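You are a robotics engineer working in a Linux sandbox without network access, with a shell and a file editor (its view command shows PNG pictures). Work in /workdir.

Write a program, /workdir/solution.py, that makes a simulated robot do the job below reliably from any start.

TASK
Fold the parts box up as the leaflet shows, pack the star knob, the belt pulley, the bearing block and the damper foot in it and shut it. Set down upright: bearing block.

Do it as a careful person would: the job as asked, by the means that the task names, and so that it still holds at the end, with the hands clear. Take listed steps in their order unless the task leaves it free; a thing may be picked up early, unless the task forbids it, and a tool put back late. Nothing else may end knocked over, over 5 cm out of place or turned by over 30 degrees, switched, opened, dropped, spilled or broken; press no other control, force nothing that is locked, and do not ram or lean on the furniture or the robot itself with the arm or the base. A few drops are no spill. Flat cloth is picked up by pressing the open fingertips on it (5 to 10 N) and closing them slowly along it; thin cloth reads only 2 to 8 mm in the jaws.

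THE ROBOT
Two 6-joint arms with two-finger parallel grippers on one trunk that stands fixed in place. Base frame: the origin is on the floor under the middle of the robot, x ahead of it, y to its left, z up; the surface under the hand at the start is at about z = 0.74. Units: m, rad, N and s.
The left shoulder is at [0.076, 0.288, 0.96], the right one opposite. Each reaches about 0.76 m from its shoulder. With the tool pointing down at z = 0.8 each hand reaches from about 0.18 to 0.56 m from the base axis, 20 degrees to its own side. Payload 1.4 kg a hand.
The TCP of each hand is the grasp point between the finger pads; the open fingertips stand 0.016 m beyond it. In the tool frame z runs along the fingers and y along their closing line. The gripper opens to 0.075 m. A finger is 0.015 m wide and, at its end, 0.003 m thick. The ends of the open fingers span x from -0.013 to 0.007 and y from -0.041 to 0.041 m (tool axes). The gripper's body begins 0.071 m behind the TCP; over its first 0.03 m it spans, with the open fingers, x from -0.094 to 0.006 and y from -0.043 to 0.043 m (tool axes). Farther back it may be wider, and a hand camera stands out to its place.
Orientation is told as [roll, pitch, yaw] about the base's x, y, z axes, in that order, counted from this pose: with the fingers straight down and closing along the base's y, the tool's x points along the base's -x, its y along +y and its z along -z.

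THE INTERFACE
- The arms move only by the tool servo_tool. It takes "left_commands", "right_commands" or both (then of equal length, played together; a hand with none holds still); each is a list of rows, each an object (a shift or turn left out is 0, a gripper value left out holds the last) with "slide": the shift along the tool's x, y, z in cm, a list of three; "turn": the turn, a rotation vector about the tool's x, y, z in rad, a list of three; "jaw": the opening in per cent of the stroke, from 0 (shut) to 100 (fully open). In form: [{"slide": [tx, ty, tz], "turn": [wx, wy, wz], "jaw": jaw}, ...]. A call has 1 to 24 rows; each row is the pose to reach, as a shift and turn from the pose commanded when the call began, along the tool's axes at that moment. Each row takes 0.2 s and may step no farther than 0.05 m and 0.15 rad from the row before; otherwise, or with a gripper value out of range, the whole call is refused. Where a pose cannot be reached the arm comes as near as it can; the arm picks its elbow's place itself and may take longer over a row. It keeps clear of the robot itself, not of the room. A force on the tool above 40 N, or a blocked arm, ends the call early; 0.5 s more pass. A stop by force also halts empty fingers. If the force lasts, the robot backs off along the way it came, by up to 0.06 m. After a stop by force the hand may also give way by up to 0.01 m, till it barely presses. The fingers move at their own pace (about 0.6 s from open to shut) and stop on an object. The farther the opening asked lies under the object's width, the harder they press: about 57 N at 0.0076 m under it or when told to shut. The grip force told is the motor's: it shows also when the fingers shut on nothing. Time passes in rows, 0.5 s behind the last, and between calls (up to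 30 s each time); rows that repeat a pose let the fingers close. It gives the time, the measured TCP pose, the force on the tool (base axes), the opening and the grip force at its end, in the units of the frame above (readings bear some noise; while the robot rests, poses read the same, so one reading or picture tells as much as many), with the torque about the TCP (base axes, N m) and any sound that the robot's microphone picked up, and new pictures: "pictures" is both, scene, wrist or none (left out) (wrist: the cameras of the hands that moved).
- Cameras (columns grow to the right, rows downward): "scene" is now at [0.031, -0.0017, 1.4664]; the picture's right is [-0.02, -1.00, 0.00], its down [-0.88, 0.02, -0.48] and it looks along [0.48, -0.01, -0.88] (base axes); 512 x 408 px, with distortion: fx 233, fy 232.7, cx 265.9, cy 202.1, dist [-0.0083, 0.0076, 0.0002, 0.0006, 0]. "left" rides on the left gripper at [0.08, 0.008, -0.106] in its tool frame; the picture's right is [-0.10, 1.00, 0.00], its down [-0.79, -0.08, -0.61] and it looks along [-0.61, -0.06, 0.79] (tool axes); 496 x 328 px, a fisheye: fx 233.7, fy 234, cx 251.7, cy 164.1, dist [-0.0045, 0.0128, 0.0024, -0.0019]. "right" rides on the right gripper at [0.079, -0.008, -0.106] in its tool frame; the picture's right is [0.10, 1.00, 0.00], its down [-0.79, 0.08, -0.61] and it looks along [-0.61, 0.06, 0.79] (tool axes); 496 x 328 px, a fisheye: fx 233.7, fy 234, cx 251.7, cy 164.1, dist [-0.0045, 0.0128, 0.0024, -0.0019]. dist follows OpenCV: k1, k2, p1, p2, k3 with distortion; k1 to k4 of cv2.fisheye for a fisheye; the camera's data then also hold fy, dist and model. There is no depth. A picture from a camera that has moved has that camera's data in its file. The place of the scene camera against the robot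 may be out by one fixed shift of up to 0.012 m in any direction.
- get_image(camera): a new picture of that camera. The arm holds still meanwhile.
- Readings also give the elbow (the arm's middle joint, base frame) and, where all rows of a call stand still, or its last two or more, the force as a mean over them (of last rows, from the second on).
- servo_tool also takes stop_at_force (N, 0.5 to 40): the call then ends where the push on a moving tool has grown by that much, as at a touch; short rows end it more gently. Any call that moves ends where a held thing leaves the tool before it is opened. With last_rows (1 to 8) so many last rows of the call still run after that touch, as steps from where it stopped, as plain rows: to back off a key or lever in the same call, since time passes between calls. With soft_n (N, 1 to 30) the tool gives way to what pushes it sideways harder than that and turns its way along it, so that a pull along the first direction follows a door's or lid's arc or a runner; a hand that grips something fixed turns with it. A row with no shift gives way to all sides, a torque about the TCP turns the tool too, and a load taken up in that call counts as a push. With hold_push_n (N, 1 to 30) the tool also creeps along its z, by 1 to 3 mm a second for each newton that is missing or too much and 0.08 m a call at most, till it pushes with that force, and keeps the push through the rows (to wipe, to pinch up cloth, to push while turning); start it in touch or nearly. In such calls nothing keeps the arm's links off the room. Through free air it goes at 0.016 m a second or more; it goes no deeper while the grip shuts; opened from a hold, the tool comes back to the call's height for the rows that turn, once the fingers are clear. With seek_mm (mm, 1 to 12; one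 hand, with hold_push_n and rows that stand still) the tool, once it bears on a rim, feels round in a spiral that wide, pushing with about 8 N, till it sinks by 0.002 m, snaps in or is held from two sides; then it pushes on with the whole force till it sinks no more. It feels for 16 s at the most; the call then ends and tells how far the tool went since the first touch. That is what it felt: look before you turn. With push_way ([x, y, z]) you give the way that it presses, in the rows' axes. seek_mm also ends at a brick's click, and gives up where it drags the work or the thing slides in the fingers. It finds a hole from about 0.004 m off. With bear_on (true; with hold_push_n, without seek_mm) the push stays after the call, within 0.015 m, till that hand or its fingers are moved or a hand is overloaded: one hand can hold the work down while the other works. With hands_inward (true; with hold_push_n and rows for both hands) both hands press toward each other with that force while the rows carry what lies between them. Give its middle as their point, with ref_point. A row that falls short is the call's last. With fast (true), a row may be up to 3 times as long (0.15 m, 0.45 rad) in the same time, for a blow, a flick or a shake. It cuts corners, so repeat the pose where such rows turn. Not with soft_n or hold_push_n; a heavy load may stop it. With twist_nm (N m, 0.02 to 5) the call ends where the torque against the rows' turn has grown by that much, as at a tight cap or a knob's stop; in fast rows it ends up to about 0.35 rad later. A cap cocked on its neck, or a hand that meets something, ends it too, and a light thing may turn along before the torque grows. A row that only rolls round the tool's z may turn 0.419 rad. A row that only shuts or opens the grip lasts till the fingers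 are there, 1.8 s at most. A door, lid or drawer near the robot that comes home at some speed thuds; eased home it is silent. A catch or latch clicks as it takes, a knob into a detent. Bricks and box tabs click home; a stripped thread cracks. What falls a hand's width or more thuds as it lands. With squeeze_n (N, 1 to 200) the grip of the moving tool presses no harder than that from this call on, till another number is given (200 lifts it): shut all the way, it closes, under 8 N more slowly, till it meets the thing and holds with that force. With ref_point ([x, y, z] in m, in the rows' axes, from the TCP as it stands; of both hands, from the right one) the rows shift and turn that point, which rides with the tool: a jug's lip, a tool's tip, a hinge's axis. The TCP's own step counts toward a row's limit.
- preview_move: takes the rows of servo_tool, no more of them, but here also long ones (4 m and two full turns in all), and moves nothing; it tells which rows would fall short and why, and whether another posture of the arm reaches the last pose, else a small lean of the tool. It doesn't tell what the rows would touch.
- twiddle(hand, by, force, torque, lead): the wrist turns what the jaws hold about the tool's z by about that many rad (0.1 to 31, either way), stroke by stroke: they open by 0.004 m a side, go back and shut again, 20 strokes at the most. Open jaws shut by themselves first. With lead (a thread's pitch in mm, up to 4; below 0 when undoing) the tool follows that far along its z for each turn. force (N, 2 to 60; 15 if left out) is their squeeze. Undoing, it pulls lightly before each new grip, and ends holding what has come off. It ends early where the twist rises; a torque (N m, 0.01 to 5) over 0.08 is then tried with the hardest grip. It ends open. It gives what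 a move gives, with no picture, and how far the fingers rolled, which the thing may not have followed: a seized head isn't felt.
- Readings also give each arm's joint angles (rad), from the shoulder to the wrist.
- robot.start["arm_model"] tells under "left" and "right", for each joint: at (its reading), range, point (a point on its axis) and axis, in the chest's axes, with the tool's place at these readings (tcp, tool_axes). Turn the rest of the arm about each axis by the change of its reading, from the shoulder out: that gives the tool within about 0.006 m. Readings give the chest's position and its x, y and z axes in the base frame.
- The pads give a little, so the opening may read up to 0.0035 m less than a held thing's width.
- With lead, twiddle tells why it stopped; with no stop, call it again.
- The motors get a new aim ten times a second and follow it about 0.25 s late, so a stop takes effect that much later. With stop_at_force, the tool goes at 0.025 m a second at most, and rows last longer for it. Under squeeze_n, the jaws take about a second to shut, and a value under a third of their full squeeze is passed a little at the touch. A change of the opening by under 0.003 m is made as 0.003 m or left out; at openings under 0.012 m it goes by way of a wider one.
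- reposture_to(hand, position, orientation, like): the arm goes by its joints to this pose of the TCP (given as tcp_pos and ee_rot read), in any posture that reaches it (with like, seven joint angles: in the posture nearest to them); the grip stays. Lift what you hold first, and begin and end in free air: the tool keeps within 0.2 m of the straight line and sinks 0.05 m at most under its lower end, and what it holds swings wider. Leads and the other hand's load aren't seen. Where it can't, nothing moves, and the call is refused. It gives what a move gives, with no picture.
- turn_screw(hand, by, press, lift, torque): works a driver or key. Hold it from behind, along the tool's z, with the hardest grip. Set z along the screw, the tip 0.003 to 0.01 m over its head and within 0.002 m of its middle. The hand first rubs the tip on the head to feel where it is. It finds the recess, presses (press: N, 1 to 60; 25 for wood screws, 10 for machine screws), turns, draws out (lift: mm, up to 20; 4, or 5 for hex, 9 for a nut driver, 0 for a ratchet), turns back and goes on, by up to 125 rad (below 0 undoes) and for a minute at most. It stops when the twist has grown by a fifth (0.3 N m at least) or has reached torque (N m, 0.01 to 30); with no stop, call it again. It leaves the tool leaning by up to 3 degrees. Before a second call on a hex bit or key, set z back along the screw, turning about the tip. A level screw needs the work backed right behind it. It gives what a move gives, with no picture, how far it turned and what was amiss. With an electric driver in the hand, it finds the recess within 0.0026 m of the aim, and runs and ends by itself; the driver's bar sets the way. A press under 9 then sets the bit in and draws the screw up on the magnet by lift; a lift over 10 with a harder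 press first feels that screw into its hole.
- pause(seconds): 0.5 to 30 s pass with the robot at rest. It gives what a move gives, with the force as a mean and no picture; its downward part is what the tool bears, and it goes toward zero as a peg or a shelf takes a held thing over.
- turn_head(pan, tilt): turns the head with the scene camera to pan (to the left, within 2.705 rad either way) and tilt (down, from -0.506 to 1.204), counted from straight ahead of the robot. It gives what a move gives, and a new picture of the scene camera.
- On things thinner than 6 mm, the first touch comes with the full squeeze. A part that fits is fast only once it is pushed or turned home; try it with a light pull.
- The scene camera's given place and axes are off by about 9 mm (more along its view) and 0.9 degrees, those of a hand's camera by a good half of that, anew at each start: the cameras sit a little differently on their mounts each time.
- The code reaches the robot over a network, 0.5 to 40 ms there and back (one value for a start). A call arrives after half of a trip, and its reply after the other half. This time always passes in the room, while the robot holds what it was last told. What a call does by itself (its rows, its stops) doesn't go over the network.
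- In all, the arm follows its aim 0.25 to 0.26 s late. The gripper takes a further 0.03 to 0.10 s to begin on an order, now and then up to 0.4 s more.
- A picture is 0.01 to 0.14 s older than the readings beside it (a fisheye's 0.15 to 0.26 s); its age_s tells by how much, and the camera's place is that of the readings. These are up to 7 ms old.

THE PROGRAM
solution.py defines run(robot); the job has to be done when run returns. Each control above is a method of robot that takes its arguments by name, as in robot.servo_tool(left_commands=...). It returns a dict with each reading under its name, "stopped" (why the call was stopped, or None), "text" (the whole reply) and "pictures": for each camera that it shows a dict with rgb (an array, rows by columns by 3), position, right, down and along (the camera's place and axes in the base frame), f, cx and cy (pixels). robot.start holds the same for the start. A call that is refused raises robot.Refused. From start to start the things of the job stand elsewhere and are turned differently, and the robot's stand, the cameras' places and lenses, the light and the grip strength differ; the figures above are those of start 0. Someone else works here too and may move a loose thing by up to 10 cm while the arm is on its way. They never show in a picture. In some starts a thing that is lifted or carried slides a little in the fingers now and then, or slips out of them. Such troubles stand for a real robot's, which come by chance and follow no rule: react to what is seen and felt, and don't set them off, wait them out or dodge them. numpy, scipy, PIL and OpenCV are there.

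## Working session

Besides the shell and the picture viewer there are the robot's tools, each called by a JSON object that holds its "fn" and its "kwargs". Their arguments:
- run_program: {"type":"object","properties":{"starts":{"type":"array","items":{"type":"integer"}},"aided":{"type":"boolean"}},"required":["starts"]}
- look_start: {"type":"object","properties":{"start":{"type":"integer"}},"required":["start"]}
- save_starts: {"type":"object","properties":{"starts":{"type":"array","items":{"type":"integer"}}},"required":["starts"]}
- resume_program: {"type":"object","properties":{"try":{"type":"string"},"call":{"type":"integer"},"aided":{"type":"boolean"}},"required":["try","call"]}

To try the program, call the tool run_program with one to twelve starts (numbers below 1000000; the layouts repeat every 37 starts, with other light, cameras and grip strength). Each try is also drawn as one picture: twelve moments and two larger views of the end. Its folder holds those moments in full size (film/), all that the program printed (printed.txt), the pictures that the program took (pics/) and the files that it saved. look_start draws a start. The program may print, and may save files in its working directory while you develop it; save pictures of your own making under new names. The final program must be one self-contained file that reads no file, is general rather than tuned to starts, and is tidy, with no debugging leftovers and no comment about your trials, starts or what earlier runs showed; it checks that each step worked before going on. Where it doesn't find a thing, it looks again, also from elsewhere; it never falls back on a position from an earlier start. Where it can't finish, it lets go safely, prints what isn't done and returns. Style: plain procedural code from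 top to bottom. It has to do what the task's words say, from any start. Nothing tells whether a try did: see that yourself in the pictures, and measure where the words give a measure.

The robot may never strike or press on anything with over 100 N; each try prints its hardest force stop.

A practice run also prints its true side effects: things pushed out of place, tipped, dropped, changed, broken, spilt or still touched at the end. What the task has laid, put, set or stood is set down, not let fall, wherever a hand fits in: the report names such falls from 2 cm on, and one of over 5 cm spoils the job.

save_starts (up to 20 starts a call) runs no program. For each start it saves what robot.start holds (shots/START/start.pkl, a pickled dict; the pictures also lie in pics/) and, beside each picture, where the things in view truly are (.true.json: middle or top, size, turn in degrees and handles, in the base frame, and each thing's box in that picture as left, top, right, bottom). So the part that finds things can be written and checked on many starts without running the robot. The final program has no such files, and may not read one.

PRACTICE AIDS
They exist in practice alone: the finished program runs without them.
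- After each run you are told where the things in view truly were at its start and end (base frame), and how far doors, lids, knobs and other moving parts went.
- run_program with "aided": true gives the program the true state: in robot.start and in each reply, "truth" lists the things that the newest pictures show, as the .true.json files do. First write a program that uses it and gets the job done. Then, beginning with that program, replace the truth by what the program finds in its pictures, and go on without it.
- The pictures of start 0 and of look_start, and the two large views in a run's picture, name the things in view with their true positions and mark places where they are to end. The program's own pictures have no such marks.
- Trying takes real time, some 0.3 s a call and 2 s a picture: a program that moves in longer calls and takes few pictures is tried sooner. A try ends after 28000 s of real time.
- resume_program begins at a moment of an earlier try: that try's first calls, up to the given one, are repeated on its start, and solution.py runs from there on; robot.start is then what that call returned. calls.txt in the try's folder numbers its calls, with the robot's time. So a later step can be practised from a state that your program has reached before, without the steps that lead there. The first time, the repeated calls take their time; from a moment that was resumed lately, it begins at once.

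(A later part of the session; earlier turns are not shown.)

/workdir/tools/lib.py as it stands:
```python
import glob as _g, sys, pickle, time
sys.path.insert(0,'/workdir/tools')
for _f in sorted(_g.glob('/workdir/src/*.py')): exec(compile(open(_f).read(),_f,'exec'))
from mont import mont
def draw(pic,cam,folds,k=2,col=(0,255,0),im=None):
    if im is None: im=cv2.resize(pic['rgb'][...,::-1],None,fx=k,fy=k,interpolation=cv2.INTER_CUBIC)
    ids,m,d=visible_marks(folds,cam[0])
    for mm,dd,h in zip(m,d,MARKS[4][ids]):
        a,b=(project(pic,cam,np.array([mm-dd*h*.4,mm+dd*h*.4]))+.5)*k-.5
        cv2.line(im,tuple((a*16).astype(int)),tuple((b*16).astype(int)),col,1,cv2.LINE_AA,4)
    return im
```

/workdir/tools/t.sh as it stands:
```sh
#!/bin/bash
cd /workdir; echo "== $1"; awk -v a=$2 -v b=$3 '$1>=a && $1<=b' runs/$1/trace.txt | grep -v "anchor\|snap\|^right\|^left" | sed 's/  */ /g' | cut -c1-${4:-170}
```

```bash
cd /workdir; cat src/20_vision.py src/30_calib.py
```

```text
# ---------------------------------------------------------------- the box
# Box frame: origin on the table under the middle of the floor, X to the box's right, Y toward the lid.

def make_panels():
    """name: (parent, point on the hinge, way the panel runs from it, outline starting and ending at the hinge)."""
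    panels = {
        'floor': (None, (0, 0), (0, 1), [(-86.5, -71.6), (86.5, -71.6), (86.5, 71.6), (-86.5, 71.6)]),
        'front': ('floor', (0, -71.6), (0, -1), [(-86.8, -71.6), (-86.8, -114.7), (86.8, -114.7), (86.8, -71.6)]),
        'rim': ('front', (0, -114.7), (0, -1), [(-83, -114.7), (-83, -121.5), (83, -121.5), (83, -114.7)]),
        'inner': ('rim', (0, -121.5), (0, -1), [(-83, -121.5), (-82, -162), (-66, -162), (-64, -165), (-32, -165), (-30, -162),
                                                (30, -162), (32, -165), (64, -165), (66, -162), (82, -162), (83, -121.5)]),
        'back': ('floor', (0, 71.6), (0, 1), [(86.5, 71.6), (86.5, 114.8), (-86.5, 114.8), (-86.5, 71.6)]),
        'lid': ('back', (0, 114.8), (0, 1), [(81.7, 114.8), (81.7, 247.1), (-81.7, 247.1), (-81.7, 114.8)]),
        'flap': ('lid', (0, 247.1), (0, 1), [(77, 247.1), (65.5, 282), (-65.5, 282), (-77, 247.1)]),
    }
    right = {
        'side': ('floor', (86.5, 0), (1, 0), [(86.5, -68.2), (129.5, -68.2), (129.5, 68.2), (86.5, 68.2)]),
        'front ear': ('side', (108, -68.2), (0, -1), [(90.3, -68.2), (90.3, -123.5), (118, -123.5), (127.5, -104), (127.5, -68.2)]),
        'back ear': ('side', (108, 68.2), (0, 1), [(127.5, 68.2), (127.5, 100), (118, 118), (90.3, 118), (90.3, 68.2)]),
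        'wing': ('lid', (81.7, 180), (1, 0), [(81.7, 122), (94, 127), (106, 141), (116.5, 160), (116.5, 226), (81.7, 241)]),
    }
    for word, s in (('right ', 1), ('left ', -1)):
        for name, (parent, at, way, outline) in right.items():
            panels[word + name] = (word + parent if parent == 'side' else parent, (s * at[0], at[1]), (s * way[0], way[1]),
                                   [(s * x, y) for x, y in outline][::s])
    return panels


PANELS = make_panels()
UP = vec(0, 0, 1)


def frames(folds):
    """Per panel the turn and shift that take points of the flat blank to their folded place."""
    out = {}
    for name, (parent, at, way, _) in PANELS.items():
        R, t = out.get(parent, (np.eye(3), np.zeros(3)))
        own, pivot = turn(np.cross(vec(*way, 0), UP) * np.radians(folds.get(name, 0))), vec(*at, 1.5)
        out[name] = R @ own, t + R @ (pivot - own @ pivot)
    return out


def make_marks():
    """Short pieces of the dark lines on the blank: (panel, kind, middle, direction, half length)."""
    lines = []
    for name, (parent, at, way, outline) in PANELS.items():
        hinges = [(vec(*p[1]), vec(*p[2])) for p in PANELS.values() if p[0] == name]
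        if parent:
            a, b = vec(*outline[0], 3), vec(*outline[-1], 3)
            if name not in ('rim', 'inner'):
                lines.append((name, 'crease', a + unit(b - a) * 6, b - unit(b - a) * 6))
            for a, b in zip(np.array(outline[:-1]), np.array(outline[1:])):
                if norm(b - a) > 12 and not any(abs((a - h) @ w) + abs((b - h) @ w) < 0.1 for h, w in hinges):
                    lines.append((name, 'edge', vec(*a, 1.5), vec(*b, 1.5)))
    for s in (1, -1):
        lines.append(('floor', 'slot', vec(33 * s, -64.6, 2.2), vec(64 * s, -64.6, 2.2)))
    marks = []
    for name, kind, a, b in lines:
        n = max(1, round(norm(b - a) / 16))
        marks += [(name, kind, a + (b - a) * (i + 0.5) / n, unit(b - a), norm(b - a) / n / 2) for i in range(n)]
    return [np.array(column) for column in zip(*marks)]


MARKS = make_marks()


def hidden(points, eye, placed):
    """Which points lie behind some panel, seen from the eye."""
    out = np.zeros(len(points), bool)
    for name, (R, t) in placed.items():
        a, e = (points - t) @ R, (eye - t) @ R
        outline = np.array(PANELS[name][3], float)
        way = unit(np.roll(outline, -1, 0) - outline)
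        if name == 'inner':
            outline, way = outline[[0, 1, 10, 11]], unit(outline[[1, 10, 11, 0]] - outline[[0, 1, 10, 11]])
        for face in (0.0, 3.0):
            share = (face - a[:, 2]) / (e[2] - a[:, 2] + 1e-9)
            hit = (a + (e - a) * share[:, None])[:, None, :2] - outline
            within = (way[:, 0] * hit[..., 1] - way[:, 1] * hit[..., 0] > -1).all(1)
            out |= within & (share * norm(e - a) > 5) & (share < 1)
    return out


def visible_marks(folds, eye, skip=()):
    """The marks to be expected from the eye: their numbers, middles and directions."""
    placed = frames(folds)
    names, kinds, middle, way, _ = MARKS
    R, t = np.array([placed[n][0] for n in names]), np.array([placed[n][1] for n in names])
    m, d, up = np.einsum('nij,nj->ni', R, middle) + t, np.einsum('nij,nj->ni', R, way), R[:, :, 2]
    look = unit(eye - m)
    flat = np.array([abs(folds.get(n, 0)) < 12 for n in names])
    good = np.where(kinds == 'edge', (np.cross(d, up) * look).sum(1) > 0.22, flat & ((up * look).sum(1) > 0.3))
    good &= ~hidden(m, eye, placed) & ~np.isin(names, list(skip)) & (abs((d * look).sum(1)) < 0.93)
    return np.nonzero(good)[0], m[good], d[good]


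# ---------------------------------------------------------------- cameras

def camera_of(pic):
    return pic['position'] * 1000, np.stack([pic['right'], pic['down'], pic['along']], 1)


def project(pic, cam, points):
    q = (points - cam[0]) @ cam[1]
    x, y, z, k = q[..., 0], q[..., 1], q[..., 2], pic['dist']
    if pic['model'] == 'fisheye':
        r = np.hypot(x, y) + 1e-9
        t = np.arctan2(r, z)
        t2 = np.minimum(t * t, 2.5)
        d = t * (1 + t2 * (k[0] + t2 * (k[1] + t2 * (k[2] + t2 * k[3])))) / r
        a, b = x * d, y * d
    else:
        x, y = x / np.maximum(z, 1), y / np.maximum(z, 1)
        r2 = np.minimum(x * x + y * y, 4)
        d = 1 + r2 * (k[0] + r2 * (k[1] + r2 * k[4]))
        a = x * d + 2 * k[2] * x * y + k[3] * (r2 + 2 * x * x)
        b = y * d + k[2] * (r2 + 2 * y * y) + 2 * k[3] * x * y
    return np.stack([pic['f'] * a + pic['cx'], pic['fy'] * b + pic['cy']], -1)


def sample(image, uv, how=cv2.INTER_LINEAR, edge=cv2.BORDER_CONSTANT):
    flat = uv.reshape(uv.shape[0], -1, 2).astype(np.float32)
    return cv2.remap(image, flat[..., 0], flat[..., 1], how, borderMode=edge).reshape(uv.shape[:-1] + image.shape[2:])


def prepare(pic):
    """Add the log brightness and a mask of what may be card or table (not gripper, robot or lens rim)."""
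    if 'light' not in pic:
        rgb = pic['rgb'].astype(np.float32)
        soft = cv2.GaussianBlur(rgb, (0, 0), 0.8)
        level = np.percentile(soft[..., 0], 75)
        warm = (soft[..., 0] - soft[..., 2] > 0.16 * soft[..., 0]) & (soft[..., 0] > 0.3 * level)
        warm = cv2.morphologyEx(warm.astype(np.uint8), cv2.MORPH_CLOSE, cv2.getStructuringElement(cv2.MORPH_ELLIPSE, (9, 9)))
        pic['light'] = np.log(np.maximum(rgb.mean(2), 0.25 * level))
        pic['free'] = cv2.erode(warm, np.ones((3, 3), np.uint8), borderValue=0)
    return pic


def find_marks(pic, cam, folds, reach, skip=()):
    """Search across each expected mark, up to reach mm, for a dark line. Gives numbers, picture points and normals."""
    ids, m, d = visible_marks(folds, cam[0], skip)
    centre = project(pic, cam, m)
    inside = sample(pic['free'], centre[None], cv2.INTER_NEAREST)[0] > 0 if len(ids) else np.zeros(0, bool)
    ids, m, d, centre = ids[inside], m[inside], d[inside], centre[inside]
    if not len(ids):
        return ids, centre, centre, 0
    along = project(pic, cam, m[:, None] + d[:, None] * (MARKS[4][ids, None] * np.linspace(-0.9, 0.9, 11))[..., None])
    normal = unit((along[:, -1] - along[:, 0])[:, ::-1] * [-1, 1])
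    pixel = np.clip(pic['f'] / norm(m - cam[0]), 0.55, 2.0)
    steps = np.arange(-2 * reach - 12, 2 * reach + 13) / 2
    uv = along[:, None] + steps[None, :, None, None] * (normal * pixel[:, None])[:, None, None]
    profile = sample(pic['light'], uv).mean(2)
    free = cv2.erode(sample(pic['free'], uv, cv2.INTER_NEAREST).min(2), np.ones((1, 13), np.uint8))
    ridge = gaussian_filter1d(profile, 3.0, axis=1, order=2, mode='nearest') * 9
    crease = (MARKS[1][ids] == 'crease')[:, None]
    slope = abs(gaussian_filter1d(profile, 3.0, axis=1, order=1, mode='nearest')) * 3
    worth = np.where(crease, np.minimum(ridge, 0.07 - ridge), ridge - 0.012) - 0.4 * slope
    peak = (ridge > np.roll(ridge, 1, 1)) & (ridge >= np.roll(ridge, -1, 1)) & (free > 0) & (abs(steps) <= reach)
    worth = np.where(peak, worth * np.exp(-0.5 * (steps / reach) ** 2), 0)
    i, j = np.arange(len(ids)), np.clip(worth.argmax(1), 1, len(steps) - 2)
    a, b, c = ridge[i, j - 1], ridge[i, j], ridge[i, j + 1]
    offset = steps[j] + 0.25 * (a - c) / np.minimum(a - 2 * b + c, -1e-9)
    good = worth[i, j] > 0.004
    return ids[good], (centre + normal * (offset * pixel)[:, None])[good], normal[good], len(ids)


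def mark_places(folds, ids):
    placed, out = frames(folds), np.zeros((len(ids), 3))
    for name in set(MARKS[0][ids]):
        own = MARKS[0][ids] == name
        out[own] = MARKS[2][ids[own]] @ placed[name][0].T + placed[name][1]
    return out


def top_view_ridges(pic, cam, xs, ys):
    """The picture laid onto the card's plane: second derivatives of the brightness (xx, xy, yy) and where they are valid."""
    X, Y = np.meshgrid(xs, ys)
    uv = project(pic, cam, np.stack([X, Y, 0 * X + 2.5], -1))
    light = cv2.GaussianBlur(sample(pic['light'], uv), (0, 0), 1.0)
    free = cv2.erode(sample(pic['free'], uv, cv2.INTER_NEAREST), np.ones((5, 5), np.uint8))
    return [cv2.Sobel(light, cv2.CV_32F, i, 2 - i) * free / 4 for i in (2, 1, 0)], free


def shift_search(pic, cam, folds, spread):
    """A camera place, within spread mm and a few degrees of cam, from which the flat marks lie on dark lines."""
    ids, m, d = visible_marks(folds, cam[0])
    low = m[:, 2] < 4
    ids, m, d = ids[low], m[low], d[low]
    n, best = int(spread / 2), (-1, cam)
    xs, ys = np.arange(-140 - 2 * n, 141 + 2 * n, 2.0), np.arange(-170 - 2 * n, 291 + 2 * n, 2.0)
    templates = np.zeros((2, 231, 141), np.float32)
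    for mid, way, half in zip(m, d, MARKS[4][ids]):
        if abs(way[:2]).max() > 0.99:
            a, b = [tuple(np.round((mid[:2] + way[:2] * half * s + [140, 170]) / 2).astype(int)) for s in (1, -1)]
            cv2.line(templates[int(abs(way[0]) > 0.5)], a, b, 1, 1)
    templates = [cv2.GaussianBlur(t, (0, 0), 1.2) for t in templates]
    for yaw in np.arange(-4, 5) * spread / 25:
        for scale in 1 + np.arange(-2, 3) * spread / 1500:
            tried = rz(yaw) @ cam[0] * [1, 1, scale], rz(yaw) @ cam[1]
            (xx, _, yy), _ = top_view_ridges(pic, tried, xs, ys)
            ridges = cv2.blur(xx, (1, 7)), cv2.blur(yy, (7, 1))
            score = sum(cv2.matchTemplate(np.clip(r, -0.004, 0.016), t, cv2.TM_CCORR) for r, t in zip(ridges, templates))
            row, column = np.unravel_index(score.argmax(), score.shape)
            if score.max() > best[0]:
                best = score.max(), (tried[0] - vec(column - n, row - n, 0) * 2, tried[1])
    return best[1]


def fit_view(pic, cam, folds, reach, slack, loose=(), skip=()):
    """Fit the camera's place in the box frame, and the loose folds, to the dark lines in a picture.

    slack is how far (mm, degrees) cam may be off. Gives a dict with the camera, the folds and how well they are known.
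    """
    prepare(pic)
    pivot = cam[0] + cam[1][:, 2] * 150
    scale = vec(*[slack[0]] * 3, *[slack[1]] * 3, *[10] * len(loose))

    def unpack(x):
        R = turn(np.radians(x[3:6]))
        return (pivot + R @ (cam[0] - pivot) + x[:3], R @ cam[1]), {**folds, **{n: folds.get(n, 0) + a for n, a in zip(loose, x[6:])}}

    x = np.zeros(len(scale))
    for far in [r for r in (12, 10, 8, 6, 5, 4, 3, 3, 2) if r <= reach]:
        ids, uv, normal, expected = find_marks(pic, *unpack(x), far, skip)
        if len(ids) < 6:
            return {'cam': cam, 'folds': folds, 'count': 0, 'share': 0, 'seen': {}}
        noise = max(1, far / 3) * np.hypot(0.25, 0.35 * pic['f'] / norm(mark_places(folds, ids) - cam[0]))
        fixed = mark_places(folds, ids)

        def misses(x):
            c, f = unpack(x)
            return ((project(pic, c, mark_places(f, ids) if loose else fixed) - uv) * normal).sum(1) / noise

        for _ in range(4):
            e = misses(x)
            J = np.stack([(misses(x + step) - e) / 0.01 for step in np.eye(len(x)) * 0.01], 1)
            w = 1 / (1 + e * e / 2)
            info = J.T @ (J * w[:, None])
            x = x - np.linalg.solve(info + np.diag(scale ** -2), J.T @ (w * e) + x / scale ** 2)
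    agree = abs(misses(x)) < 2
    c, f = unpack(x)
    cov = np.linalg.inv(info + np.diag((scale * 10) ** -2))
    return {'cam': c, 'folds': f, 'pivot': pivot + x[:3], 'cov': cov[:6, :6], 'count': int(agree.sum()), 'share': agree.sum() / expected,
            'seen': {n: int((MARKS[0][ids[agree]] == n).sum()) for n in PANELS}}


# ---------------------------------------------------------------- calibration
# Per arm: six joint offsets (degrees), the shift of its foot, and the shift and turn of its camera.

CAL_SPREAD = vec(1.0, 1.5, 1.5, 3, 2.5, 2.5, 3, 2, 1, 8, 4, 12, 0.4, 0.4, 0.4)


def box_frame(box):
    return vec(box[0], box[1], TABLE), rz(box[2])


def mounted(mount, cal):
    return mount[0] + cal[9:12], turn(np.radians(cal[12:15])) @ mount[1]


def expected_camera(view, cal, box):
    """The place of a hand's camera in the box frame."""
    (p, R), (m, M), (c, B) = true_pose(view['hand'], view['q'], cal), mounted(view['mount'], cal), box_frame(box)
    return B.T @ (p + R @ m - c), B.T @ R @ M


def view_of(hand, pic):
    (p, R), (c, C) = read_pose(hand), camera_of(pic)
    return {'hand': hand, 'pic': pic, 'q': joints_for(hand, p, R)[0], 'mount': (R.T @ (c - p), R.T @ C), 'gap': gap(hand)}


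def tip_points(opening):
    return np.array([[TIP[0], s * (opening / 2 + TIP[1]), TIP[2]] for s in (-1, 1)])


TIP = (6.0, 2.6, 16.0)


def note_fingertips(view):
    """Find the two open fingertips in a hand's picture; they tell where its camera sits."""
    pic, found = view['pic'], []
    for u, v in project(pic, view['mount'], tip_points(view['gap'])):
        x0, y0 = int(u) - 32, int(v) - 30
        patch = cv2.resize(pic['rgb'][y0:y0 + 70, x0:x0 + 64, 0].astype(np.float32), None, fx=4, fy=4, interpolation=cv2.INTER_CUBIC)
        dark, bright = np.percentile(patch, [2, 70])
        labels = cv2.connectedComponents((patch < (dark + bright) / 2).astype(np.uint8))[1]
        lowest = labels[-1][labels[-1] > 0]
        if bright < 2 * dark or not len(lowest):
            return
        rows, columns = np.nonzero(labels == np.bincount(lowest).argmax())
        end = (rows > rows.min() + 4) & (rows < rows.min() + 16)
        if rows.min() < 8 or not 20 < end.sum() < 350 or np.ptp(columns[end]) > 40:
            return
        found.append([x0 + (columns[end].mean() + 0.5) / 4 - 0.5, y0 + (rows.min() + 0.5) / 4 - 0.5])
    S['tips'][view['hand']].append((view, np.array(found)))


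def view_misses(view, cal, box):
    """How far a fitted camera lies from the expected one, in units of what it may."""
    (p, R), fit = expected_camera(view, cal, box), view['fit']
    D = R @ fit['cam'][1].T
    shift = p + D @ (fit['pivot'] - fit['cam'][0]) - fit['pivot']
    return view['weight'] @ np.r_[shift, np.degrees(cv2.Rodrigues(D)[0].ravel())]


def keep_view(view):
    """File a fitted view under the box's present place."""
    cov = view['fit']['cov'] + np.diag(vec(0.8, 0.8, 0.6, 0.25, 0.25, 0.25) ** 2)
    view['weight'], view['place'] = np.linalg.inv(np.linalg.cholesky(cov)), len(S['places']) - 1
    S['views'].append(view)


def calibrate():
    """Fit both arms' errors and the box's places to all views and fingertips."""
    def unpack(x):
        return {'left': x[:15], 'right': x[15:30]}, x[30:].reshape(-1, 3)

    def terms():
        own = {'left': np.arange(15), 'right': np.arange(15, 30)}
        for view in S['views']:
            yield np.r_[own[view['hand']], 30 + 3 * view['place'] + np.arange(3)], lambda y, v=view: view_misses(v, y[:15], y[15:])
        for hand in SIDE:
            for view, uv in S['tips'][hand][-8:]:
                yield own[hand], lambda y, v=view, uv=uv: (project(v['pic'], mounted(v['mount'], y), tip_points(v['gap'])) - uv).ravel() / 1.2

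    x = np.r_[S['cal']['left'], S['cal']['right'], np.ravel(S['places'])]
    centre = np.r_[np.zeros(30), x[30:]]
    spread = np.r_[CAL_SPREAD, CAL_SPREAD, [30, 30, 10] * len(S['places'])]
    for rounds in range(6):
        H, g = np.diag(spread ** -2.0), (x - centre) / spread ** 2
        for ids, misses in terms():
            e = misses(x[ids])
            J = np.stack([(misses(x[ids] + step) - e) / 0.01 for step in np.eye(len(ids)) * 0.01], 1)
            w = 1 / (1 + (e @ e) / len(e) / (4 if rounds > 1 else 100))
            H[np.ix_(ids, ids)] += w * J.T @ J
            g[ids] += w * J.T @ e
        change = np.linalg.solve(H, g)
        x = x - change
        if rounds > 1 and abs(change).max() < 0.1:
            break
    S['cal'], places = unpack(x)
    S['places'] = list(places)
```

```bash
cd /workdir; cat src/60_fold.py
```

```text
# ---------------------------------------------------------------- folding the walls
# Card keeps about 0.6 of a bend that is held for some seconds, so each crease is bent well beyond its final angle.

TILTS = (0, 8, 16, 24, 31)


def fold(name):
    return S['folds'].get(name, 0)


def floor_hold(hand, x, y, R=None):
    """Poses for shut fingertips that hold the box down by its floor."""
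    if R is None:
        R = easiest(hand, [rx(t) @ ry(-26 * SIDE[hand]) @ rz(90) for t in TILTS], lambda R: [pose((x, y, z), R) for z in (3, 75)])
    return lambda z=3, push=(0, 0, 0): pose((x, y, z), R, corner(R), 0, push)


def edge_finger(s, R):
    """Poses for the inner fingertip at a side's edge: on an arc about a hinge, pushing toward the hinge and along the arc."""
    def arc(a, radius, inward=0, along=0, hinge=86.5, up=0):
        point = (s * (hinge + radius * cos(a) + 1.5 * sin(a)), 0, 1.5 + radius * sin(a) - 1.5 * cos(a) + up)
        return pose(point, R, corner(R, -15 * s), 30, (-s * (inward * cos(a) + along * sin(a)), 0, along * cos(a) - inward * sin(a)))
    return arc


def crease_side(s, attempt):
    """Pin a side wall to the table and lift the blank by its opposite edge, so that the wall stays a little raised.

    A flat edge is taken along by friction, the hand turning with it; a raised one lets the finger under.
    """
    hand, other, pin = HAND[-s], HAND[s], floor_hold(HAND[s], 101 * s, 0)
    flat = fold(hand + ' side') < 8
    radius, push = (216, 9 + 2 * attempt) if flat else (205, 0.5)

    def finger(tilt, a):
        return edge_finger(-s, rz(8 * s) @ rx(tilt) @ ry(-s * (15 - 0.85 * a if flat else 35)) @ rz(90))

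    tilt = easiest(hand, (6, 14, 22), lambda t: [finger(t, a)(a, 216, hinge=-86.5) for a in (0, 38)])
    arc = finger(tilt, 0)
    travel(70, **{other: pin(15), hand: arc(0, 52, up=12)})
    settle(hand)
    go(other, pin(), pin(push=(0, 0, -20)), step=10)
    go(hand, *([arc(0, 49), arc(0, 49, 0, -2), arc(0, 42, 4, -2), arc(0, 42, push, -2)] if flat else [arc(0, 51, up=3), arc(0, 38, up=3)]), step=5)
    move(**{other: [pin(push=(-0.4 * s * push, 0, -22))], hand: [arc(0, radius, push, -7 * flat, -86.5, 3 - 3 * flat)]})
    go(hand, *[finger(tilt, a)(a, radius, push, 1, -86.5) for a in (1, 10, 20, 29, 38)], step=20)
    call('pause', seconds=4)
    go(hand, *[finger(tilt, a)(a, radius, push * a / 30, 0, -86.5) for a in (30, 20, 12)], finger(tilt, 10)(10, 232, hinge=-86.5, up=25), step=15)
    go(other, pin(), pin(15), pin(60), step=10)
    S['folds'][other + ' side'] = 18


def fold_side(s, attempt):
    """Get a finger under a side wall's edge and bend the wall far in."""
    hand, other, name = HAND[s], HAND[-s], HAND[s] + ' side'
    straighten(flat_place())
    hold = floor_hold(other, 45 if s < 0 else -36, 0)
    tilt = easiest(hand, TILTS, lambda t: [pose((x * s, 0, z), rx(t) @ ry(by * s) @ rz(90), (0, -15 * s, 16))
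                                           for x, z, by in ((120, 70, 35), (55, 20, 44))])
    arc = edge_finger(s, rx(tilt) @ ry(35 * s) @ rz(90))

    def over(a, push):
        return against(name, {name: a}, (s * 120.5, 0), rx(tilt) @ ry((35 + max(a - 85, 0) / 7) * s) @ rz(90), 30, -s, push)

    top = 156 + (np.clip(1.5 * (86 - fold(name)), 0, 10) if fold(name) > 70 else 0)
    travel(85, **{other: hold(10), hand: arc(0, 52, up=12)})
    go(other, hold(), hold(push=(0, 0, -22)), step=10)
    go(hand, arc(0, 50, up=3), arc(0, 38, 2, up=3), arc(15, 38, 3, 2), arc(30, 36, 2, 3), step=6)
    go(hand, *[arc(a, 33, 0, 4) for a in range(45, 80, 10)], *[over(a, 4) for a in range(85, 136, 10)], over(147, 10), over(top, 12), STAY, step=8)
    call('pause', seconds=6)
    go(hand, *[over(a, 0) for a in range(145, 80, -15)], arc(0, 34, up=70), step=12)
    go(other, hold(), hold(70))
    S['folds'].update({name: 86, hand + ' front ear': -15, hand + ' back ear': -15})


def sweep_ear(hand, name, at_angle):
    """Bend an ear far in with the shut fingertips; at_angle(angle, push, off) gives their pose."""
    first, top = fold(name) - 14, 152 + (np.clip(86 - fold(name), 0, 8) if fold(name) > 65 else 0)
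    travel(100, **{hand: at_angle(first, 0, 10)})
    go(hand, *[at_angle(a, 1, 0) for a in np.linspace(first, top, int((top - first) / 8) + 2)], step=10)
    call('pause', seconds=6)
    go(hand, *[at_angle(a, 0, 0) for a in np.linspace(top, 72, 6)], shifted(at_angle(72, 0, 2), (0, 0, 65)), step=15)
    S['folds'][name] = 84


def fold_front_ear(s, attempt):
    hand, other, name = HAND[s], HAND[-s], HAND[s] + ' front ear'
    straighten(flat_place())
    hold = floor_hold(other, -28 * s, 25)

    def turned(back, yaw):
        def at_angle(a, push, off):
            late, t = np.clip((a - 50) / 40, 0, 1), max(a, 0) / 150
            R = sided(s, rx(14 - back + 20 * t) @ ry(31 - 13 * t) @ rz(yaw + np.interp(a, (25, 115), (85, 180))))
            return against(name, {**S['folds'], name: a}, (s * (99 + 17 * late), -116.2 + 10 * late), R, 0, 0, push, off)
        return at_angle

    choices = [turned(*c) for c in ((0, 0), (6, 0), (6, 15), (12, 10), (-4, -10))[attempt:]]
    at_angle = easiest(hand, choices, lambda at: [at(a, 0, 0) for a in (0, 50, 90, 150)])
    travel(85, **{other: hold(10), hand: shifted(at_angle(fold(name) - 14, 0, 10), (0, 0, 75))})
    go(other, hold(), hold(push=(0, 0, -15)), step=10)
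    sweep_ear(hand, name, at_angle)
    go(other, hold(), hold(70))


def take_wall(hand, y, tilt):
    """Grip the side wall on the hand's own side from above. Gives a function for the grip's pose."""
    s = -SIDE[hand]
    R = easiest(hand, [rx(tilt + more) @ rz(90) for more in (0, 6)], lambda R: [pose((86 * s, y, z), R) for z in (10, 60)])

    def grip(opening=0):
        return pose((86 * s, y, 25), R, (0, 0, 0), opening)

    travel(90, **{hand: shifted(grip(26), (0, 0, 50))})
    settle(hand)
    go(hand, grip(26), step=15)
    jaws(**{hand: 0})
    if not 0.5 < gap(hand) < 8:
        raise Trouble('the side wall is not between the fingers')
    return grip


def leave_wall(hand, grip):
    jaws(**{hand: 26})
    go(hand, shifted(grip(26), (0, 0, 55)))


def slide_box(hand, grip, goal):
    """Bring the box, held by a wall, to another place."""
    S['places'].append(goal)
    go(hand, shifted(grip(), (0, 0, 1)), grip(), step=15)


def straighten(goal):
    """If the box has slid off its work place, take it by the left wall and bring it back."""
    off = S['places'][-1] - goal
    if fold('left side') > 70 and (norm(off[:2]) > 16 or abs(wrap(off[2])) > 7):
        travel(right=aside('right'))
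        grip = take_wall('left', 0, 5)
        slide_box('left', grip, goal)
        leave_wall('left', grip)
        look()


def nudge_right_side():
    """Push the right side wall fully upright, so that its ear lies below the rim."""
    def at_angle(R, a, off=0):
        return against('right side', {'right side': a}, (121, -30), R, 0, 0, 0, off)

    R = easiest('right', [rx(t) @ ry(32) @ rz(90) for t in TILTS], lambda R: [shifted(at_angle(R, 75, 8), (0, 0, z)) for z in (0, 50)])
    travel(85, right=at_angle(R, 75, 8))
    go('right', at_angle(R, 88), at_angle(R, 97), STAY, at_angle(R, 75, 8), shifted(at_angle(R, 75, 8), (15, 0, 50)), step=6)


def crease_front(attempt):
    """Tip the box forward, so that the table bends the front wall up and a finger can get under it."""
    travel(right=aside('right'))
    grip = take_wall('left', -38, -15)
    slide_box('left', grip, work_place('front'))
    if fold('front') < 15:
        top = 50 + 4 * attempt
        go('left', *[pitched(grip(), a, 3) for a in np.linspace(0, top, 5)], step=10)
        call('pause', seconds=3)
        go('left', *[pitched(grip(), a, 1) for a in np.linspace(top, 0, 6)], step=15)
        S['folds']['front'] = 22
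    nudge_right_side()
    leave_wall('left', grip)


def roll_front(attempt):
    """Raise the front wall, roll the inner wall over the ears and squeeze the two together."""
    straighten(work_place('front'))
    hold = floor_hold('left', -38, 32, lean(-158, 25, 43))
    x, out = easiest('right', ((35, 28), (39, 31)), lambda c: [pose((c[0], -68, z), ry(c[1]) @ rz(180)) for z in (5, 50)])
    leaning, upright = ry(out) @ lean(-90, 8, 180), ry(out) @ rz(180)

    def under(front, rim, inner, along, push=2):
        opening = np.clip(front * 0.6, 14, 46) if rim < 10 else 46 - rim / 18
        return against('inner', {'front': front, 'rim': rim, 'inner': inner}, (x, -121.5 - along), leaning, opening, -1, push)

    def astride(opening, z, push=0):
        return pose((x, -74, z), upright, corner(upright, opening / 2), opening, (0, 0, -push))

    travel(100, left=hold(10), right=pose((x, -174, 17), leaning, (0, -7, 16), 14))
    go('left', hold(), hold(push=(0, 0, -20)), step=10)
    go('right', pose((x, -71 - 90 * cos(fold('front')), 12), leaning, (0, -7, 16), 14), step=8)
    go('right', *[under(*key) for key in ((45, 6, 5, 27), (70, 8, 7, 30), (88, 8, 7, 33), (90, 15, 12, 33, 4), (90, 35, 13, 33, 4),
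                                          (90, 55, 14, 31, 4), (90, 75, 15, 28, 5))], step=6)
    S['folds'].update(front=90, rim=80, inner=100)
    go('right', astride(37, 40, 7), astride(35, 31, 7), astride(33, 22, 6), astride(31, 12, 5), astride(30, 3.5, 4), STAY, step=5, squeeze_n=200)
    go('right', astride(20, 3.5, 2), astride(10, 3.5, 2), step=3)
    jaws(200, right=6)
    press = rim_press('left', -62, 33)
    go('left', hold(), shifted(hold(54), (-26, 0, 0)), shifted(press(62), (-25, 45, 0)), press(56))
    settle('left')
    go('left', press(49), press(47, 10), press(46, 22), step=10)
    for opening in (10.5, 13, 6) * 3:
        if S['heard'].count('click') < 2:
            jaws(200, right=opening)
    wide = 24 if 'click' in S['heard'] else 50
    move(right=[(*astride(10, 5)[:2], wide, NO_LOAD)] + [STAY] * 3, left=[press(46, 28)])
    move(right=[backed(astride(10, 5), 90, wide)], left=[STAY])
    go('left', press(47), shifted(press(80), (-30, 0, 20)))


def rim_press(hand, x, out):
    """Poses for shut fingertips that bear on the front wall's rim."""
    R = easiest(hand, [rx(t) @ ry(-SIDE[hand] * (out + t / 2)) @ rz(90) for t in (0, 5, 10, 15, 20)], lambda R: [pose((x, -68, z), R) for z in (45, 80)])
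    return lambda z, push=0: pose((x, -65.5, z), R, jaw=0, push=(0, 0, -push))


def press_rim(hand, press):
    """Press the rim until the inner wall's tabs click into the floor."""
    settle(hand)
    go(hand, press(49), press(47, 10), press(46, 20), press(46, 28), STAY, STAY, step=10)
    call('pause', seconds=2)
    go(hand, press(47), press(80), step=10)
    S['folds'].update(front=90, rim=90, inner=90)


def seat_front(attempt):
    press = rim_press('left', (-30, 10, -50)[attempt % 3], 10)
    travel(80, right=aside('right'), left=press(56))
    press_rim('left', press)


def fold_back_ear(s, attempt):
    hand, other, name = HAND[s], HAND[-s], HAND[s] + ' back ear'
    turns = [rx(t) @ turn(np.radians([25, 28, 0] if s > 0 else [3, -15, 0])) @ rz(78) for t in TILTS]
    travel(**{hand: aside(hand)})
    grip = take_wall(other, -30, 10) if s > 0 else take_wall(other, -15, 30)
    slide_box(other, grip, work_place('lid'))
    R = easiest(hand, turns, lambda R: [pose((x * s, y, z), R) for x, y in ((108, 105), (70, 110)) for z in (20, 80)])
    sweep_ear(hand, name, lambda a, push, off: against(name, {**S['folds'], name: a}, (108 * s, 106.2), R, 0, 0, push, off))
    travel(**{hand: aside(hand)})
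    leave_wall(other, grip)


# ---------------------------------------------------------------- folding the lid

def wing_grip(s, folds, opening=0):
    heading = 70 if s > 0 else np.interp(S['places'][-1][1], (100, 225), (66, 47))
    return pinch(HAND[s] + ' wing', folds, (105 * s, 200), -90 - s * heading, s, opening)


def flap_grip(folds, opening=0):
    return pinch('flap', folds, (-42, 270), -56, -1, opening)


UPRIGHT = {'back': 72, 'lid': 18}


def raise_lid():
    """The left hand tips the box a little; the right one forks the right wing, raises back wall and lid, and grips the wing."""
    travel(right=aside('right'))
    grip = take_wall('left', -30, 10)
    slide_box('left', grip, work_place('lid'))
    start, end = turn(np.radians([32, 46, 0])) @ rz(60), here()[1].T @ wing_grip(1, UPRIGHT)[1] @ DOWN

    def fork(tip, angle, off=0):
        late = (angle / 90) ** 2
        R = rx(-tip) @ blend(start, end, late)
        return pitched(against('right wing', {'back': 0.8 * angle, 'lid': 0.2 * angle}, (96 - 8 * late, 182 + 15 * late), R, 60 - 40 * late, -1, min(angle / 10, 1.5), off), tip)

    go('left', pitched(grip(), 18), step=15)
    travel(120, right=shifted(fork(18, 0, 6), (45, 0, 0)))
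    go('right', fork(18, 0, 6), step=15)
    steps = ((18, 0), (18, 8), (9, 20), (0, 34), (0, 45), (0, 60), (0, 70), (0, 80), (0, 90))
    S['folds'].update(UPRIGHT)
    move(left=[pitched(grip(), tip) for tip, _ in steps], right=[fork(*key) for key in steps], step=15)
    go('right', wing_grip(1, S['folds'], 14))
    jaws(right=0)
    if not 0.5 < gap('right') < 8:
        raise Trouble('the right wing is not between the fingers')
    steps = np.linspace(S['places'][-1], work_place('wings'), 4)[1:]
    for place in steps:
        S['places'].append(place)
        move(left=[grip()], right=[wing_grip(1, S['folds'])], step=15)
    leave_wall('left', grip)
    go('left', shifted(grip(), (-70, -15, 75), 34))


def swing_wing(s):
    hand, name, top = HAND[s], HAND[s] + ' wing', 112
    go(hand, *[wing_grip(s, {**UPRIGHT, name: a}) for a in np.linspace(0, top, 10)], STAY, step=15)
    call('pause', seconds=5)
    go(hand, *[wing_grip(s, {**UPRIGHT, name: a}) for a in np.linspace(top, 62, 5)], step=15)
    S['folds'][name] = 62


def take_edge(hand, grip, what):
    """Come at a panel from its free edge and grip it."""
    travel(backed(grip, 45)[0][2] - TABLE, **{hand: backed(grip, 45, 34)})
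    settle(hand)
    go(hand, backed(grip, 0, 34), step=15)
    jaws(**{hand: 0})
    if not 0.5 < gap(hand) < 8:
        raise Trouble(what + ' is not between the fingers')


def fold_lid(attempt):
    """Raise the lid and crease its wings and its flap."""
    raise_lid()
    take_edge('left', wing_grip(-1, S['folds']), 'the left wing')
    swing_wing(-1)
    swing_wing(1)
    jaws(left=22)
    go('left', backed(wing_grip(-1, S['folds'], 22), 45))
    take_edge('left', flap_grip(UPRIGHT), 'the flap')
    jaws(right=22)
    go('right', backed(wing_grip(1, S['folds'], 22), 45))
    hold = floor_hold('right', 32, -30, rx(22) @ ry(24) @ rz(90))
    travel(120, right=hold(15))
    go('right', hold(), hold(push=(0, 0, -14)), step=10)
    S['folds'].update(back=52, lid=0)
    go('left', *[flap_grip({'back': 72 - 20 * t, 'lid': 18 - 16 * t, 'flap': 112 * t}) for t in np.linspace(0, 1, 10)], STAY, step=15)
    call('pause', seconds=5)
    go('left', flap_grip({'back': 52, 'flap': 90}), flap_grip({'back': 50, 'flap': 65}), step=15)
    S['folds'].update(back=40, lid=14, flap=63)
    jaws(left=30)
    move(left=[backed(flap_grip({'back': 50, 'flap': 65}, 30), 50)], right=[hold(), hold(70)])


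def work_place(stage):
    """Where the box is to stand: as far right as the things there allow, and far enough from the table's edge."""
    least, over_edge, beside = {'flat': (402, 100, 160), 'front': (432, 112, 122), 'lid': (365, 74, 132),
                                'wings': (360, 47, 120), 'shut': (385, 80, 104)}[stage]
    y = max(S['taken'] + beside, 70)
    least += np.interp(y, (130, 230), (18, 0)) * (stage in ('flat', 'front'))
    return vec(max(least, S['edge'] + over_edge), y, -90 + (min(8 + y / 16, 17) if stage == 'wings' else 0))
```

```bash
cd /workdir; tools/t.sh 090_start22 0 999 | cut -c1-260 | tail -60; cat src/90_dev.py
```

```text
== 090_start22
355 travel<stand_lid:15 L[-61,-42,120] e0,1,-1 F0,3,0 g25 R[86,55,121] e0,0,0 F-1,2,0 g0 
356 travel<stand_lid:15 L[-60,-65,90] e0,0,0 F-1,3,0 g25 R[113,162,93] e0,1,0 F2,-5,1 g0 
357 travel<stand_lid:15 L[-59,-68,71] e0,0,-0 F0,1,2 g25 R[116,175,30] e0,-1,-0 F1,-2,2 g0 
358 settle<stand_lid:16 L[-59,-68,71] e0,-1,-2 F0,0,-0 g25 
359 stand_lid:17 L[-37,-68,32] e0,-1,1 F-1,1,-1 g25 
360 jaws<stand_lid:18 L[-37,-68,32] e0,-1,0 F0,-1,2 g9 IW101 
361 stand_lid:21 L[-37,-68,32] e0,-1,0 F-2,-3,10 g9 R[66,175,30] e-1,-2,-0 F2,-4,1 g0 
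362 settle<stand_lid:22 R[66,175,30] e0,0,-1 F2,-6,2 g0 
363 stand_lid:25 R[64,134,101] e2,-4,-4 F1,-1,-1 g0 RBE87 BW56 LID18 
364 stand_lid:25 R[74,62,135] e1,-1,-2 F-3,6,-0 g50 RBE89 LID25 
365 stand_lid:25 R[75,35,138] e1,-1,-3 F-2,3,-0 g60 
366 stand_lid:26 R[75,9,144] e2,-1,-3 F-2,3,1 g60 LBE89 LID31 FL68 
367 jaws<stand_lid:27 L[-37,-68,32] e-1,-2,-2 F-1,1,1 g26 WT78 
368 stand_lid:28 L[-130,-75,78] e-1,1,-1 F1,-3,1 g0 
369 stand_lid:28 L[-160,-75,80] e1,1,-0 F0,2,0 g0 BW84 
370 wings_in:8 L[-134,14,133] e0,0,-0 F0,1,0 g39 R[74,9,143] e2,-4,-4 F1,0,3 g60 LID34 
371 wings_in:8 L[-77,26,121] e1,1,-1 F0,1,-1 g49 R[73,1,138] e2,-3,-3 F-2,2,3 g60 LID37 FL66 
372 settle<wings_in:9 L[-77,26,121] e0,1,1 F0,-3,-0 g49 
373 wings_in:10 L[-68,13,112] e-2,-1,-1 F-2,-1,3 g36 R[64,-8,135] e2,2,-7 F3,1,1 g58 BW90 LID39 FL59 LW93 RW94 box d0,2,2 
374 wings_in:12 L[-69,-7,84] e0,0,-1 F-2,1,1 g34 R[64,-34,101] e1,1,-3 F2,0,-1 g58 LID58 LW98 RW98 box d-1,2,2 
375 wings_in:12 L[-69,-9,80] e0,0,-1 F-2,0,3 g34 R[64,-36,96] e1,2,-3 F2,1,0 g58 LID60 box d-1,2,2 
376 wings_in:13 L[-74,-10,77] e2,2,0 F-1,2,1 g41 R[70,-38,91] e0,2,-0 F0,0,-1 g64 LID62 LW88 RW88 box d-1,2,2 
377 flap_in:9 L[-74,-6,70] e1,2,-1 F1,0,3 g50 R[110,-88,121] e0,1,-0 F0,1,-1 g0 LID67 box d-1,1,2 
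378 flap_in:10 R[30,-91,114] e0,2,-1 F0,-1,1 g0 box d-1,1,2 
379 flap_in:10 R[0,-80,92] e-1,2,-2 F2,-1,1 g0 box d-1,1,2 
380 settle<flap_in:11 R[0,-80,92] e0,0,-3 F-3,1,-1 g0 box d-1,1,2 
381 flap_in:12 L[-74,31,56] e0,-1,-1 F0,1,2 g50 box d-1,1,2 
382 flap_in:13 L[-74,31,56] e-1,-3,-3 F0,5,3 g50 R[0,-63,71] e1,2,0 F3,-5,1 g0 LID72 FL90 box d-2,2,3 
383 flap_in:13 L[-74,31,56] e-2,-3,-4 F0,-1,3 g50 R[0,-59,69] e2,4,1 F2,-5,1 g0 FL94 box d-2,5,5 
384 flap_in:15 L[-74,28,45] e-1,0,1 F-6,2,20 g50 R[0,-65,53] e0,6,5 F2,-2,2 g0 LID74 box d-2,5,5 
385 flap_in:17 L[-74,27,42] e-1,2,4 F-8,1,21 g50 R[0,-95,77] e1,0,-0 F2,-1,0 g0 FL93 box d-2,5,5 
386 flap_in:18 L[-74,27,36] e-1,1,4 F-10,0,30 g50 BW85 LID80 FL87 box d-2,5,5 
387 flap_in:19 box d-1,5,5 
388 flap_in:20 L[-74,27,86] e2,1,2 F-1,0,-1 g50 box d7,3,4 
389 flap_in:20 L[-74,27,96] e2,0,1 F-1,0,-1 g50 box d7,3,4 
390 travel<look:1 L[-71,6,115] e1,0,1 F-1,1,-1 g75 R[26,-66,103] e-1,-1,-0 F1,0,0 g75 box d7,3,4 
391 travel<look:1 L[-65,-21,140] e0,0,2 F-1,-2,-0 g75 R[60,-29,138] e-1,-1,-0 F3,-5,-2 g75 box d7,3,4 
392 travel<look:1 L[-65,-24,143] e1,0,2 F0,2,0 g75 R[65,-25,143] e0,-1,0 F4,-3,-0 g75 box d7,3,4 


# ---- dev only
import pickle
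np.set_printoptions(precision=1, suppress=True, linewidth=170)
SHORT={'parts box '+k:v for k,v in {'right side':'RS','left side':'LS','right front ear':'RFE','left front ear':'LFE','right back ear':'RBE','left back ear':'LBE','front wall':'FW','wall top':'WT','inner wall':'IW','back wall':'BW','lid':'LID','lid flap':'FL','left lid wing':'LW','right lid wing':'RW'}.items()}
MINE={'RS':'right side','LS':'left side','RFE':'right front ear','LFE':'left front ear','RBE':'right back ear','LBE':'left back ear','FW':'front','WT':'rim','IW':'inner','BW':'back','LID':'lid','FL':'flap','LW':'left wing','RW':'right wing'}
def T():
    return {t['name']:t for t in S['reply'].get('truth',[])}
def tb(Tr):
    b=Tr['parts box']; a=np.radians(b['yaw'])
    ys=[(np.arctan2(t['axis'][1],t['axis'][0])-a+np.pi/4)%(np.pi/2)-np.pi/4 for n,t in Tr.items() if SHORT.get(n) in('RS','LS','FW','BW','WT','IW')]
    return vec(b['centre'][0]*1000,b['centre'][1]*1000,np.degrees(a+(np.mean(ys) if ys else 0)))
def tf(Tr):
    return {MINE[v]:Tr[k]['now'] for k,v in SHORT.items() if k in Tr}
def ts(only=None):
    t=T(); b=t.get('parts box')
    s=f"[{b['centre'][0]*1000:.0f} {b['centre'][1]*1000:.0f} {b['yaw']:.0f}"+(f" z{b['centre'][2]*1000:.0f} t{b['tilt']}" if b['tilt'] else '')+'] ' if b else ''
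    return s+' '.join(f"{v}{t[k]['now']:.0f}" for k,v in SHORT.items() if k in t and abs(t[k]['now'])>0.4 and (only is None or v in only))
def hs(h):
    p,R=where(h); a,A=aim(h); B=rz(S['places'][-1][2])
    return f"{h[0]} e{B.T@(p-a)} F{np.round(B.T@force(h)).astype(int)} g{gap(h):.0f}"
def log(tag,*hands,only=None):
    print(tag,*[hs(h) for h in hands],ts(only),S['reply'].get('heard') or '')
```

```bash
cd /workdir; cat tools/dry.py; cat tools/ed.py; python tools/dry.py shut 2>&1 | tail -20
```

```text
exec(open('/workdir/tools/lib.py').read())
import inspect
SL,SX,SBOX=pickle.load(open('/workdir/v/spheres.pkl','rb'))
def spheres(hand,q):
    s,d=SIDE[hand],np.degrees(q); base=rz(-s*d[0])
    o=vec(60,300*s,960)+base@vec(20,0,0); R1=base@ry(d[1]); e=o+R1@vec(0,0,264); R2=base@ry(d[1]+d[2]); w=e+R2@vec(-60,0,245)
    R3=base@ry(d[1]+d[2]+d[3]); w2=w+R3@vec(0,0,74); R4=R3@rx(s*(90-d[4])); p,R=pose_for(hand,q)
    return np.array([o,e,w,w2,p])[SL]+np.einsum('sij,sj->si',np.array([R1,R2,R3,R4,R])[SL],SX[:,:3])
def grid(*a): return np.stack(np.meshgrid(*a),-1).reshape(-1,3)
BODY=np.vstack([grid(np.linspace(-94,6,7),np.linspace(-45,45,7),[-71]),grid(np.linspace(-94,6,7),[-55,55],[-85,-110]),grid([-94,6],np.linspace(-45,45,5),[-90,-110]),grid([30,65,102],[-20,0,20],[-95,-130])])
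def hand_points(opening,h0=6):
    h,u,v=[a.ravel() for a in np.meshgrid(np.arange(h0,86,7),np.linspace(0,1,5),[0,1])]
    return np.vstack([BODY]+[np.stack([6-u*(13+h),s*(opening/2+v*(2.6+0.27*h)),16-h],1) for s in (1,-1)])
def panel_gap(pts,folds):
    best=(99,'')
    for n,(R,t) in frames(folds).items():
        if n in DRY.get('skip',()) or (abs(R[2,2]-1)<1e-6 and abs(t[2])<1e-6): continue
        a=(pts-t)@R; o=np.array(PANELS[n][3],float)
        if n=='inner': o=o[[0,1,10,11]]
        way=unit(np.roll(o,-1,0)-o); d=a[:,None,:2]-o
        out=np.maximum(-(way[:,0]*d[...,1]-way[:,1]*d[...,0]).min(1),0)
        best=min(best,(np.hypot(out,a[:,2]-1.5).min()-1.5,n))
    return best
def margins(poses,moving,folds=None,free=False):
    m={}; sp={}; c,B=here()
    for h,(p,R,j,load) in poses.items():
        q,_=joints_for(h,p,R); k=h[0]; sp[h]=spheres(h,q+give(h,q,load))
        if h not in moving: continue
        lim=np.minimum(q-LIMITS[:,0],LIMITS[:,1]-q); lim[2]=9
        m[k+'q%d'%(lim.argmin()+1)]=np.degrees(lim.min())*2-10
        w=p-R@vec(44,0,166.3)-vec(60,300*SIDE[h],960); ph=q[1:4].sum()
        m[k+'reach']=516.2-np.hypot(np.hypot(*w[:2])-20-74*np.sin(ph),w[2]-74*np.cos(ph))-15
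        m[k+'plate']=(norm(sp[h]-np.clip(sp[h],[-300,-500,SBOX[1]],[SBOX[0],500,SBOX[2]]))-SX[:,3])[2:].min()-8
        if DRY.get('why') and m[k+'plate']<-5: print(h,np.round(p),np.round(np.degrees(q)),(norm(sp[h]-np.clip(sp[h],[-300,-500,SBOX[1]],[SBOX[0],500,SBOX[2]]))-SX[:,3])[2:].argmin()+2,round(m[k+'plate']),round(room(h,[(p,R)]),2)); DRY['why']-=1
        m[k+'table']=min((p+BODY@R.T)[:,2].min(),(spheres(h,q)[:,2]-SX[:,3])[:21].min())-TABLE-20
        pts=p+hand_points(j or 0,0)@R.T
        m[k+'tray']=np.maximum(pts[:,1]-S['taken'],pts[:,2]-np.where(pts[:,1]>S['taken']-15,754,775)).min()-5
        m[k+'easel']=np.maximum(S.get('easel',600)+np.maximum(pts[:,2]-740,0)*.2-pts[:,0],230-pts[:,1]).min()
        if folds is not None:
            g,n=panel_gap((p+hand_points(j or 0,0 if free else DRY.get('h0',40))@R.T-c)@B,folds); m[k+':'+n]=(g-4)*3 if free or g>0 else (g-4)*3-100*0
    m['arms']=(norm(sp['left'][:,None]-sp['right'])-SX[:,3][:,None]-SX[:,3]).min()-12
    return m
DRY={'rows':{},'now':{},'out':{},'time':0,'panels':True}
_command=command
def command(hand,p,R,opening,load):
    DRY['rows'].setdefault(hand,[]).append((p,R,opening,load)); S['aim'][hand],S['jaw'][hand],S['load'][hand]=joints_for(hand,p,R)[0],opening,load
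    return p,R,opening
def call(name,**a):
    DRY['time']+=a.get('seconds',0)+.5
    if name=='servo_tool':
        st=inspect.stack(0); free=any(f.function=='travel' for f in st)
        f=next(f for f in st[1:] if f.function not in('back','move','go','travel','jaws','settle','play'))
        rows=DRY['rows']; n=len(next(iter(rows.values()))); DRY['time']+=n*.2
        for i in range(n):
            for h in rows: DRY['now'][h]=rows[h][i]
            if i%2 and i<n-1: continue
            for k,v in margins(DRY['now'],rows,S['folds'] if DRY['panels'] else None,free).items():
                if v<DRY['out'].get(k,(999,))[0]: DRY['out'][k]=(round(v),f.lineno if 'src' in f.filename else 0)
        DRY['rows']={}
    return {'stopped':None,'text':''}
gap=lambda h:6; straighten=lambda g:0; flat_place=flat_place if len(sys.argv)>1 and sys.argv[1].isdigit() else lambda:work_place('flat')
read_joints=lambda h:S['aim'][h]
def reset(taken,edge,stage,folds={},off=(0,0,0),at=None):
    S.clear(); S.update(taken=taken,edge=edge,folds=dict(folds),heard='',views=[]); S.update({k:{} for k in('aim','sent','load','trim','lag','jaw','cal')})
    S['places']=[work_place(stage)+off]
    for h in SIDE: S['cal'][h]=np.zeros(15)
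    for h in SIDE:
        p=(at or look_pose)(h); rest_at(h,joints_for(h,*p[:2])[0]); S['jaw'][h]=75; DRY['now'][h]=(p[0],p[1],75,NO_LOAD)
    DRY['out']={}; DRY['time']=0
def back(): travel(**{h:look_pose(h) for h in SIDE})
F1={"left side":86,"left front ear":-15,"left back ear":-15}; F2={**F1,"right side":86,"right front ear":-15,"right back ear":-15}
F3={**F2,'left front ear':84,'right front ear':84}; F4={**F3,'front':90,'rim':90,'inner':90}; F5={**F4,'left back ear':85,'right back ear':85}
F6={**F5,'back':45,'left wing':65,'right wing':65,'flap':63}
STAGES={'cr':('flat',{},lambda:crease_side(1,0)),'cl':('flat',{'right side':18},lambda:crease_side(-1,0)),'ls':('flat',{'left side':18,'right side':18},lambda:fold_side(-1,0)),'rs':('flat',{**F1,'right side':18},lambda:fold_side(1,0)),'re':('flat',F2,lambda:fold_front_ear(1,0)),'le':('flat',{**F2,'right front ear':84},lambda:fold_front_ear(-1,0)),
 'crease':('flat',F3,lambda:crease_front(0)),'roll':('front',{**F3,'front':22},lambda:roll_front(0)),'seat':('front',F4,lambda:seat_front(0)),
 'lb':('front',F4,lambda:fold_back_ear(-1,0)),'rb':('lid',{**F4,'left back ear':85},lambda:fold_back_ear(1,0)),'lid':('lid',F5,lambda:fold_lid(0)),'shut':('shut',F6,lambda:shut_lid(0))}
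CASES=[(-150,219),(-100,276),(-45,195),(0,192),(39,336),(60,225),(108,270),(105,190)]
def trial(name,case,off=(0,0,0),ret=True):
    st,f,fn=STAGES[name]; reset(*case,st,f,off); fn()
    if ret: back()
    return sorted((v,k) for k,v in DRY['out'].items())
def report(names,cases=CASES,lim=10,off=(0,0,0)):
    for name in names:
        W={}
        for c in cases:
            for (v,l),k in trial(name,c,off):
                if v<lim and (':' not in k or '-p' in sys.argv): W.setdefault((k,l),[]).append(f'{c[0]}:{v}')
        print(name,'%.0fs'%DRY['time'],' | '.join(f'{k}@{l} '+(' '.join(v) if len(v)<len(cases) else 'all '+v[0]+' '+v[-2]) for (k,l),v in W.items()))
if __name__=='__main__': report([a for a in sys.argv[1:] if a!='-p'] or STAGES)
def sub(f,a,b,n=1):
    f='/workdir/'+f; s=open(f).read(); assert a in s,(f,a); open(f,'w').write(s.replace(a,b,n))
def between(f,a,b,new):
    f='/workdir/'+f; s=open(f).read(); i=s.index(a); j=s.index(b,i+1) if b else len(s); open(f,'w').write(s[:i]+new+s[j:])
shut 56s rtray@41 -45:-4 0:-10 39:-10 60:-10 108:-10 105:-10 | rreach@47 39:7 108:4 | rreach@48 105:6
```

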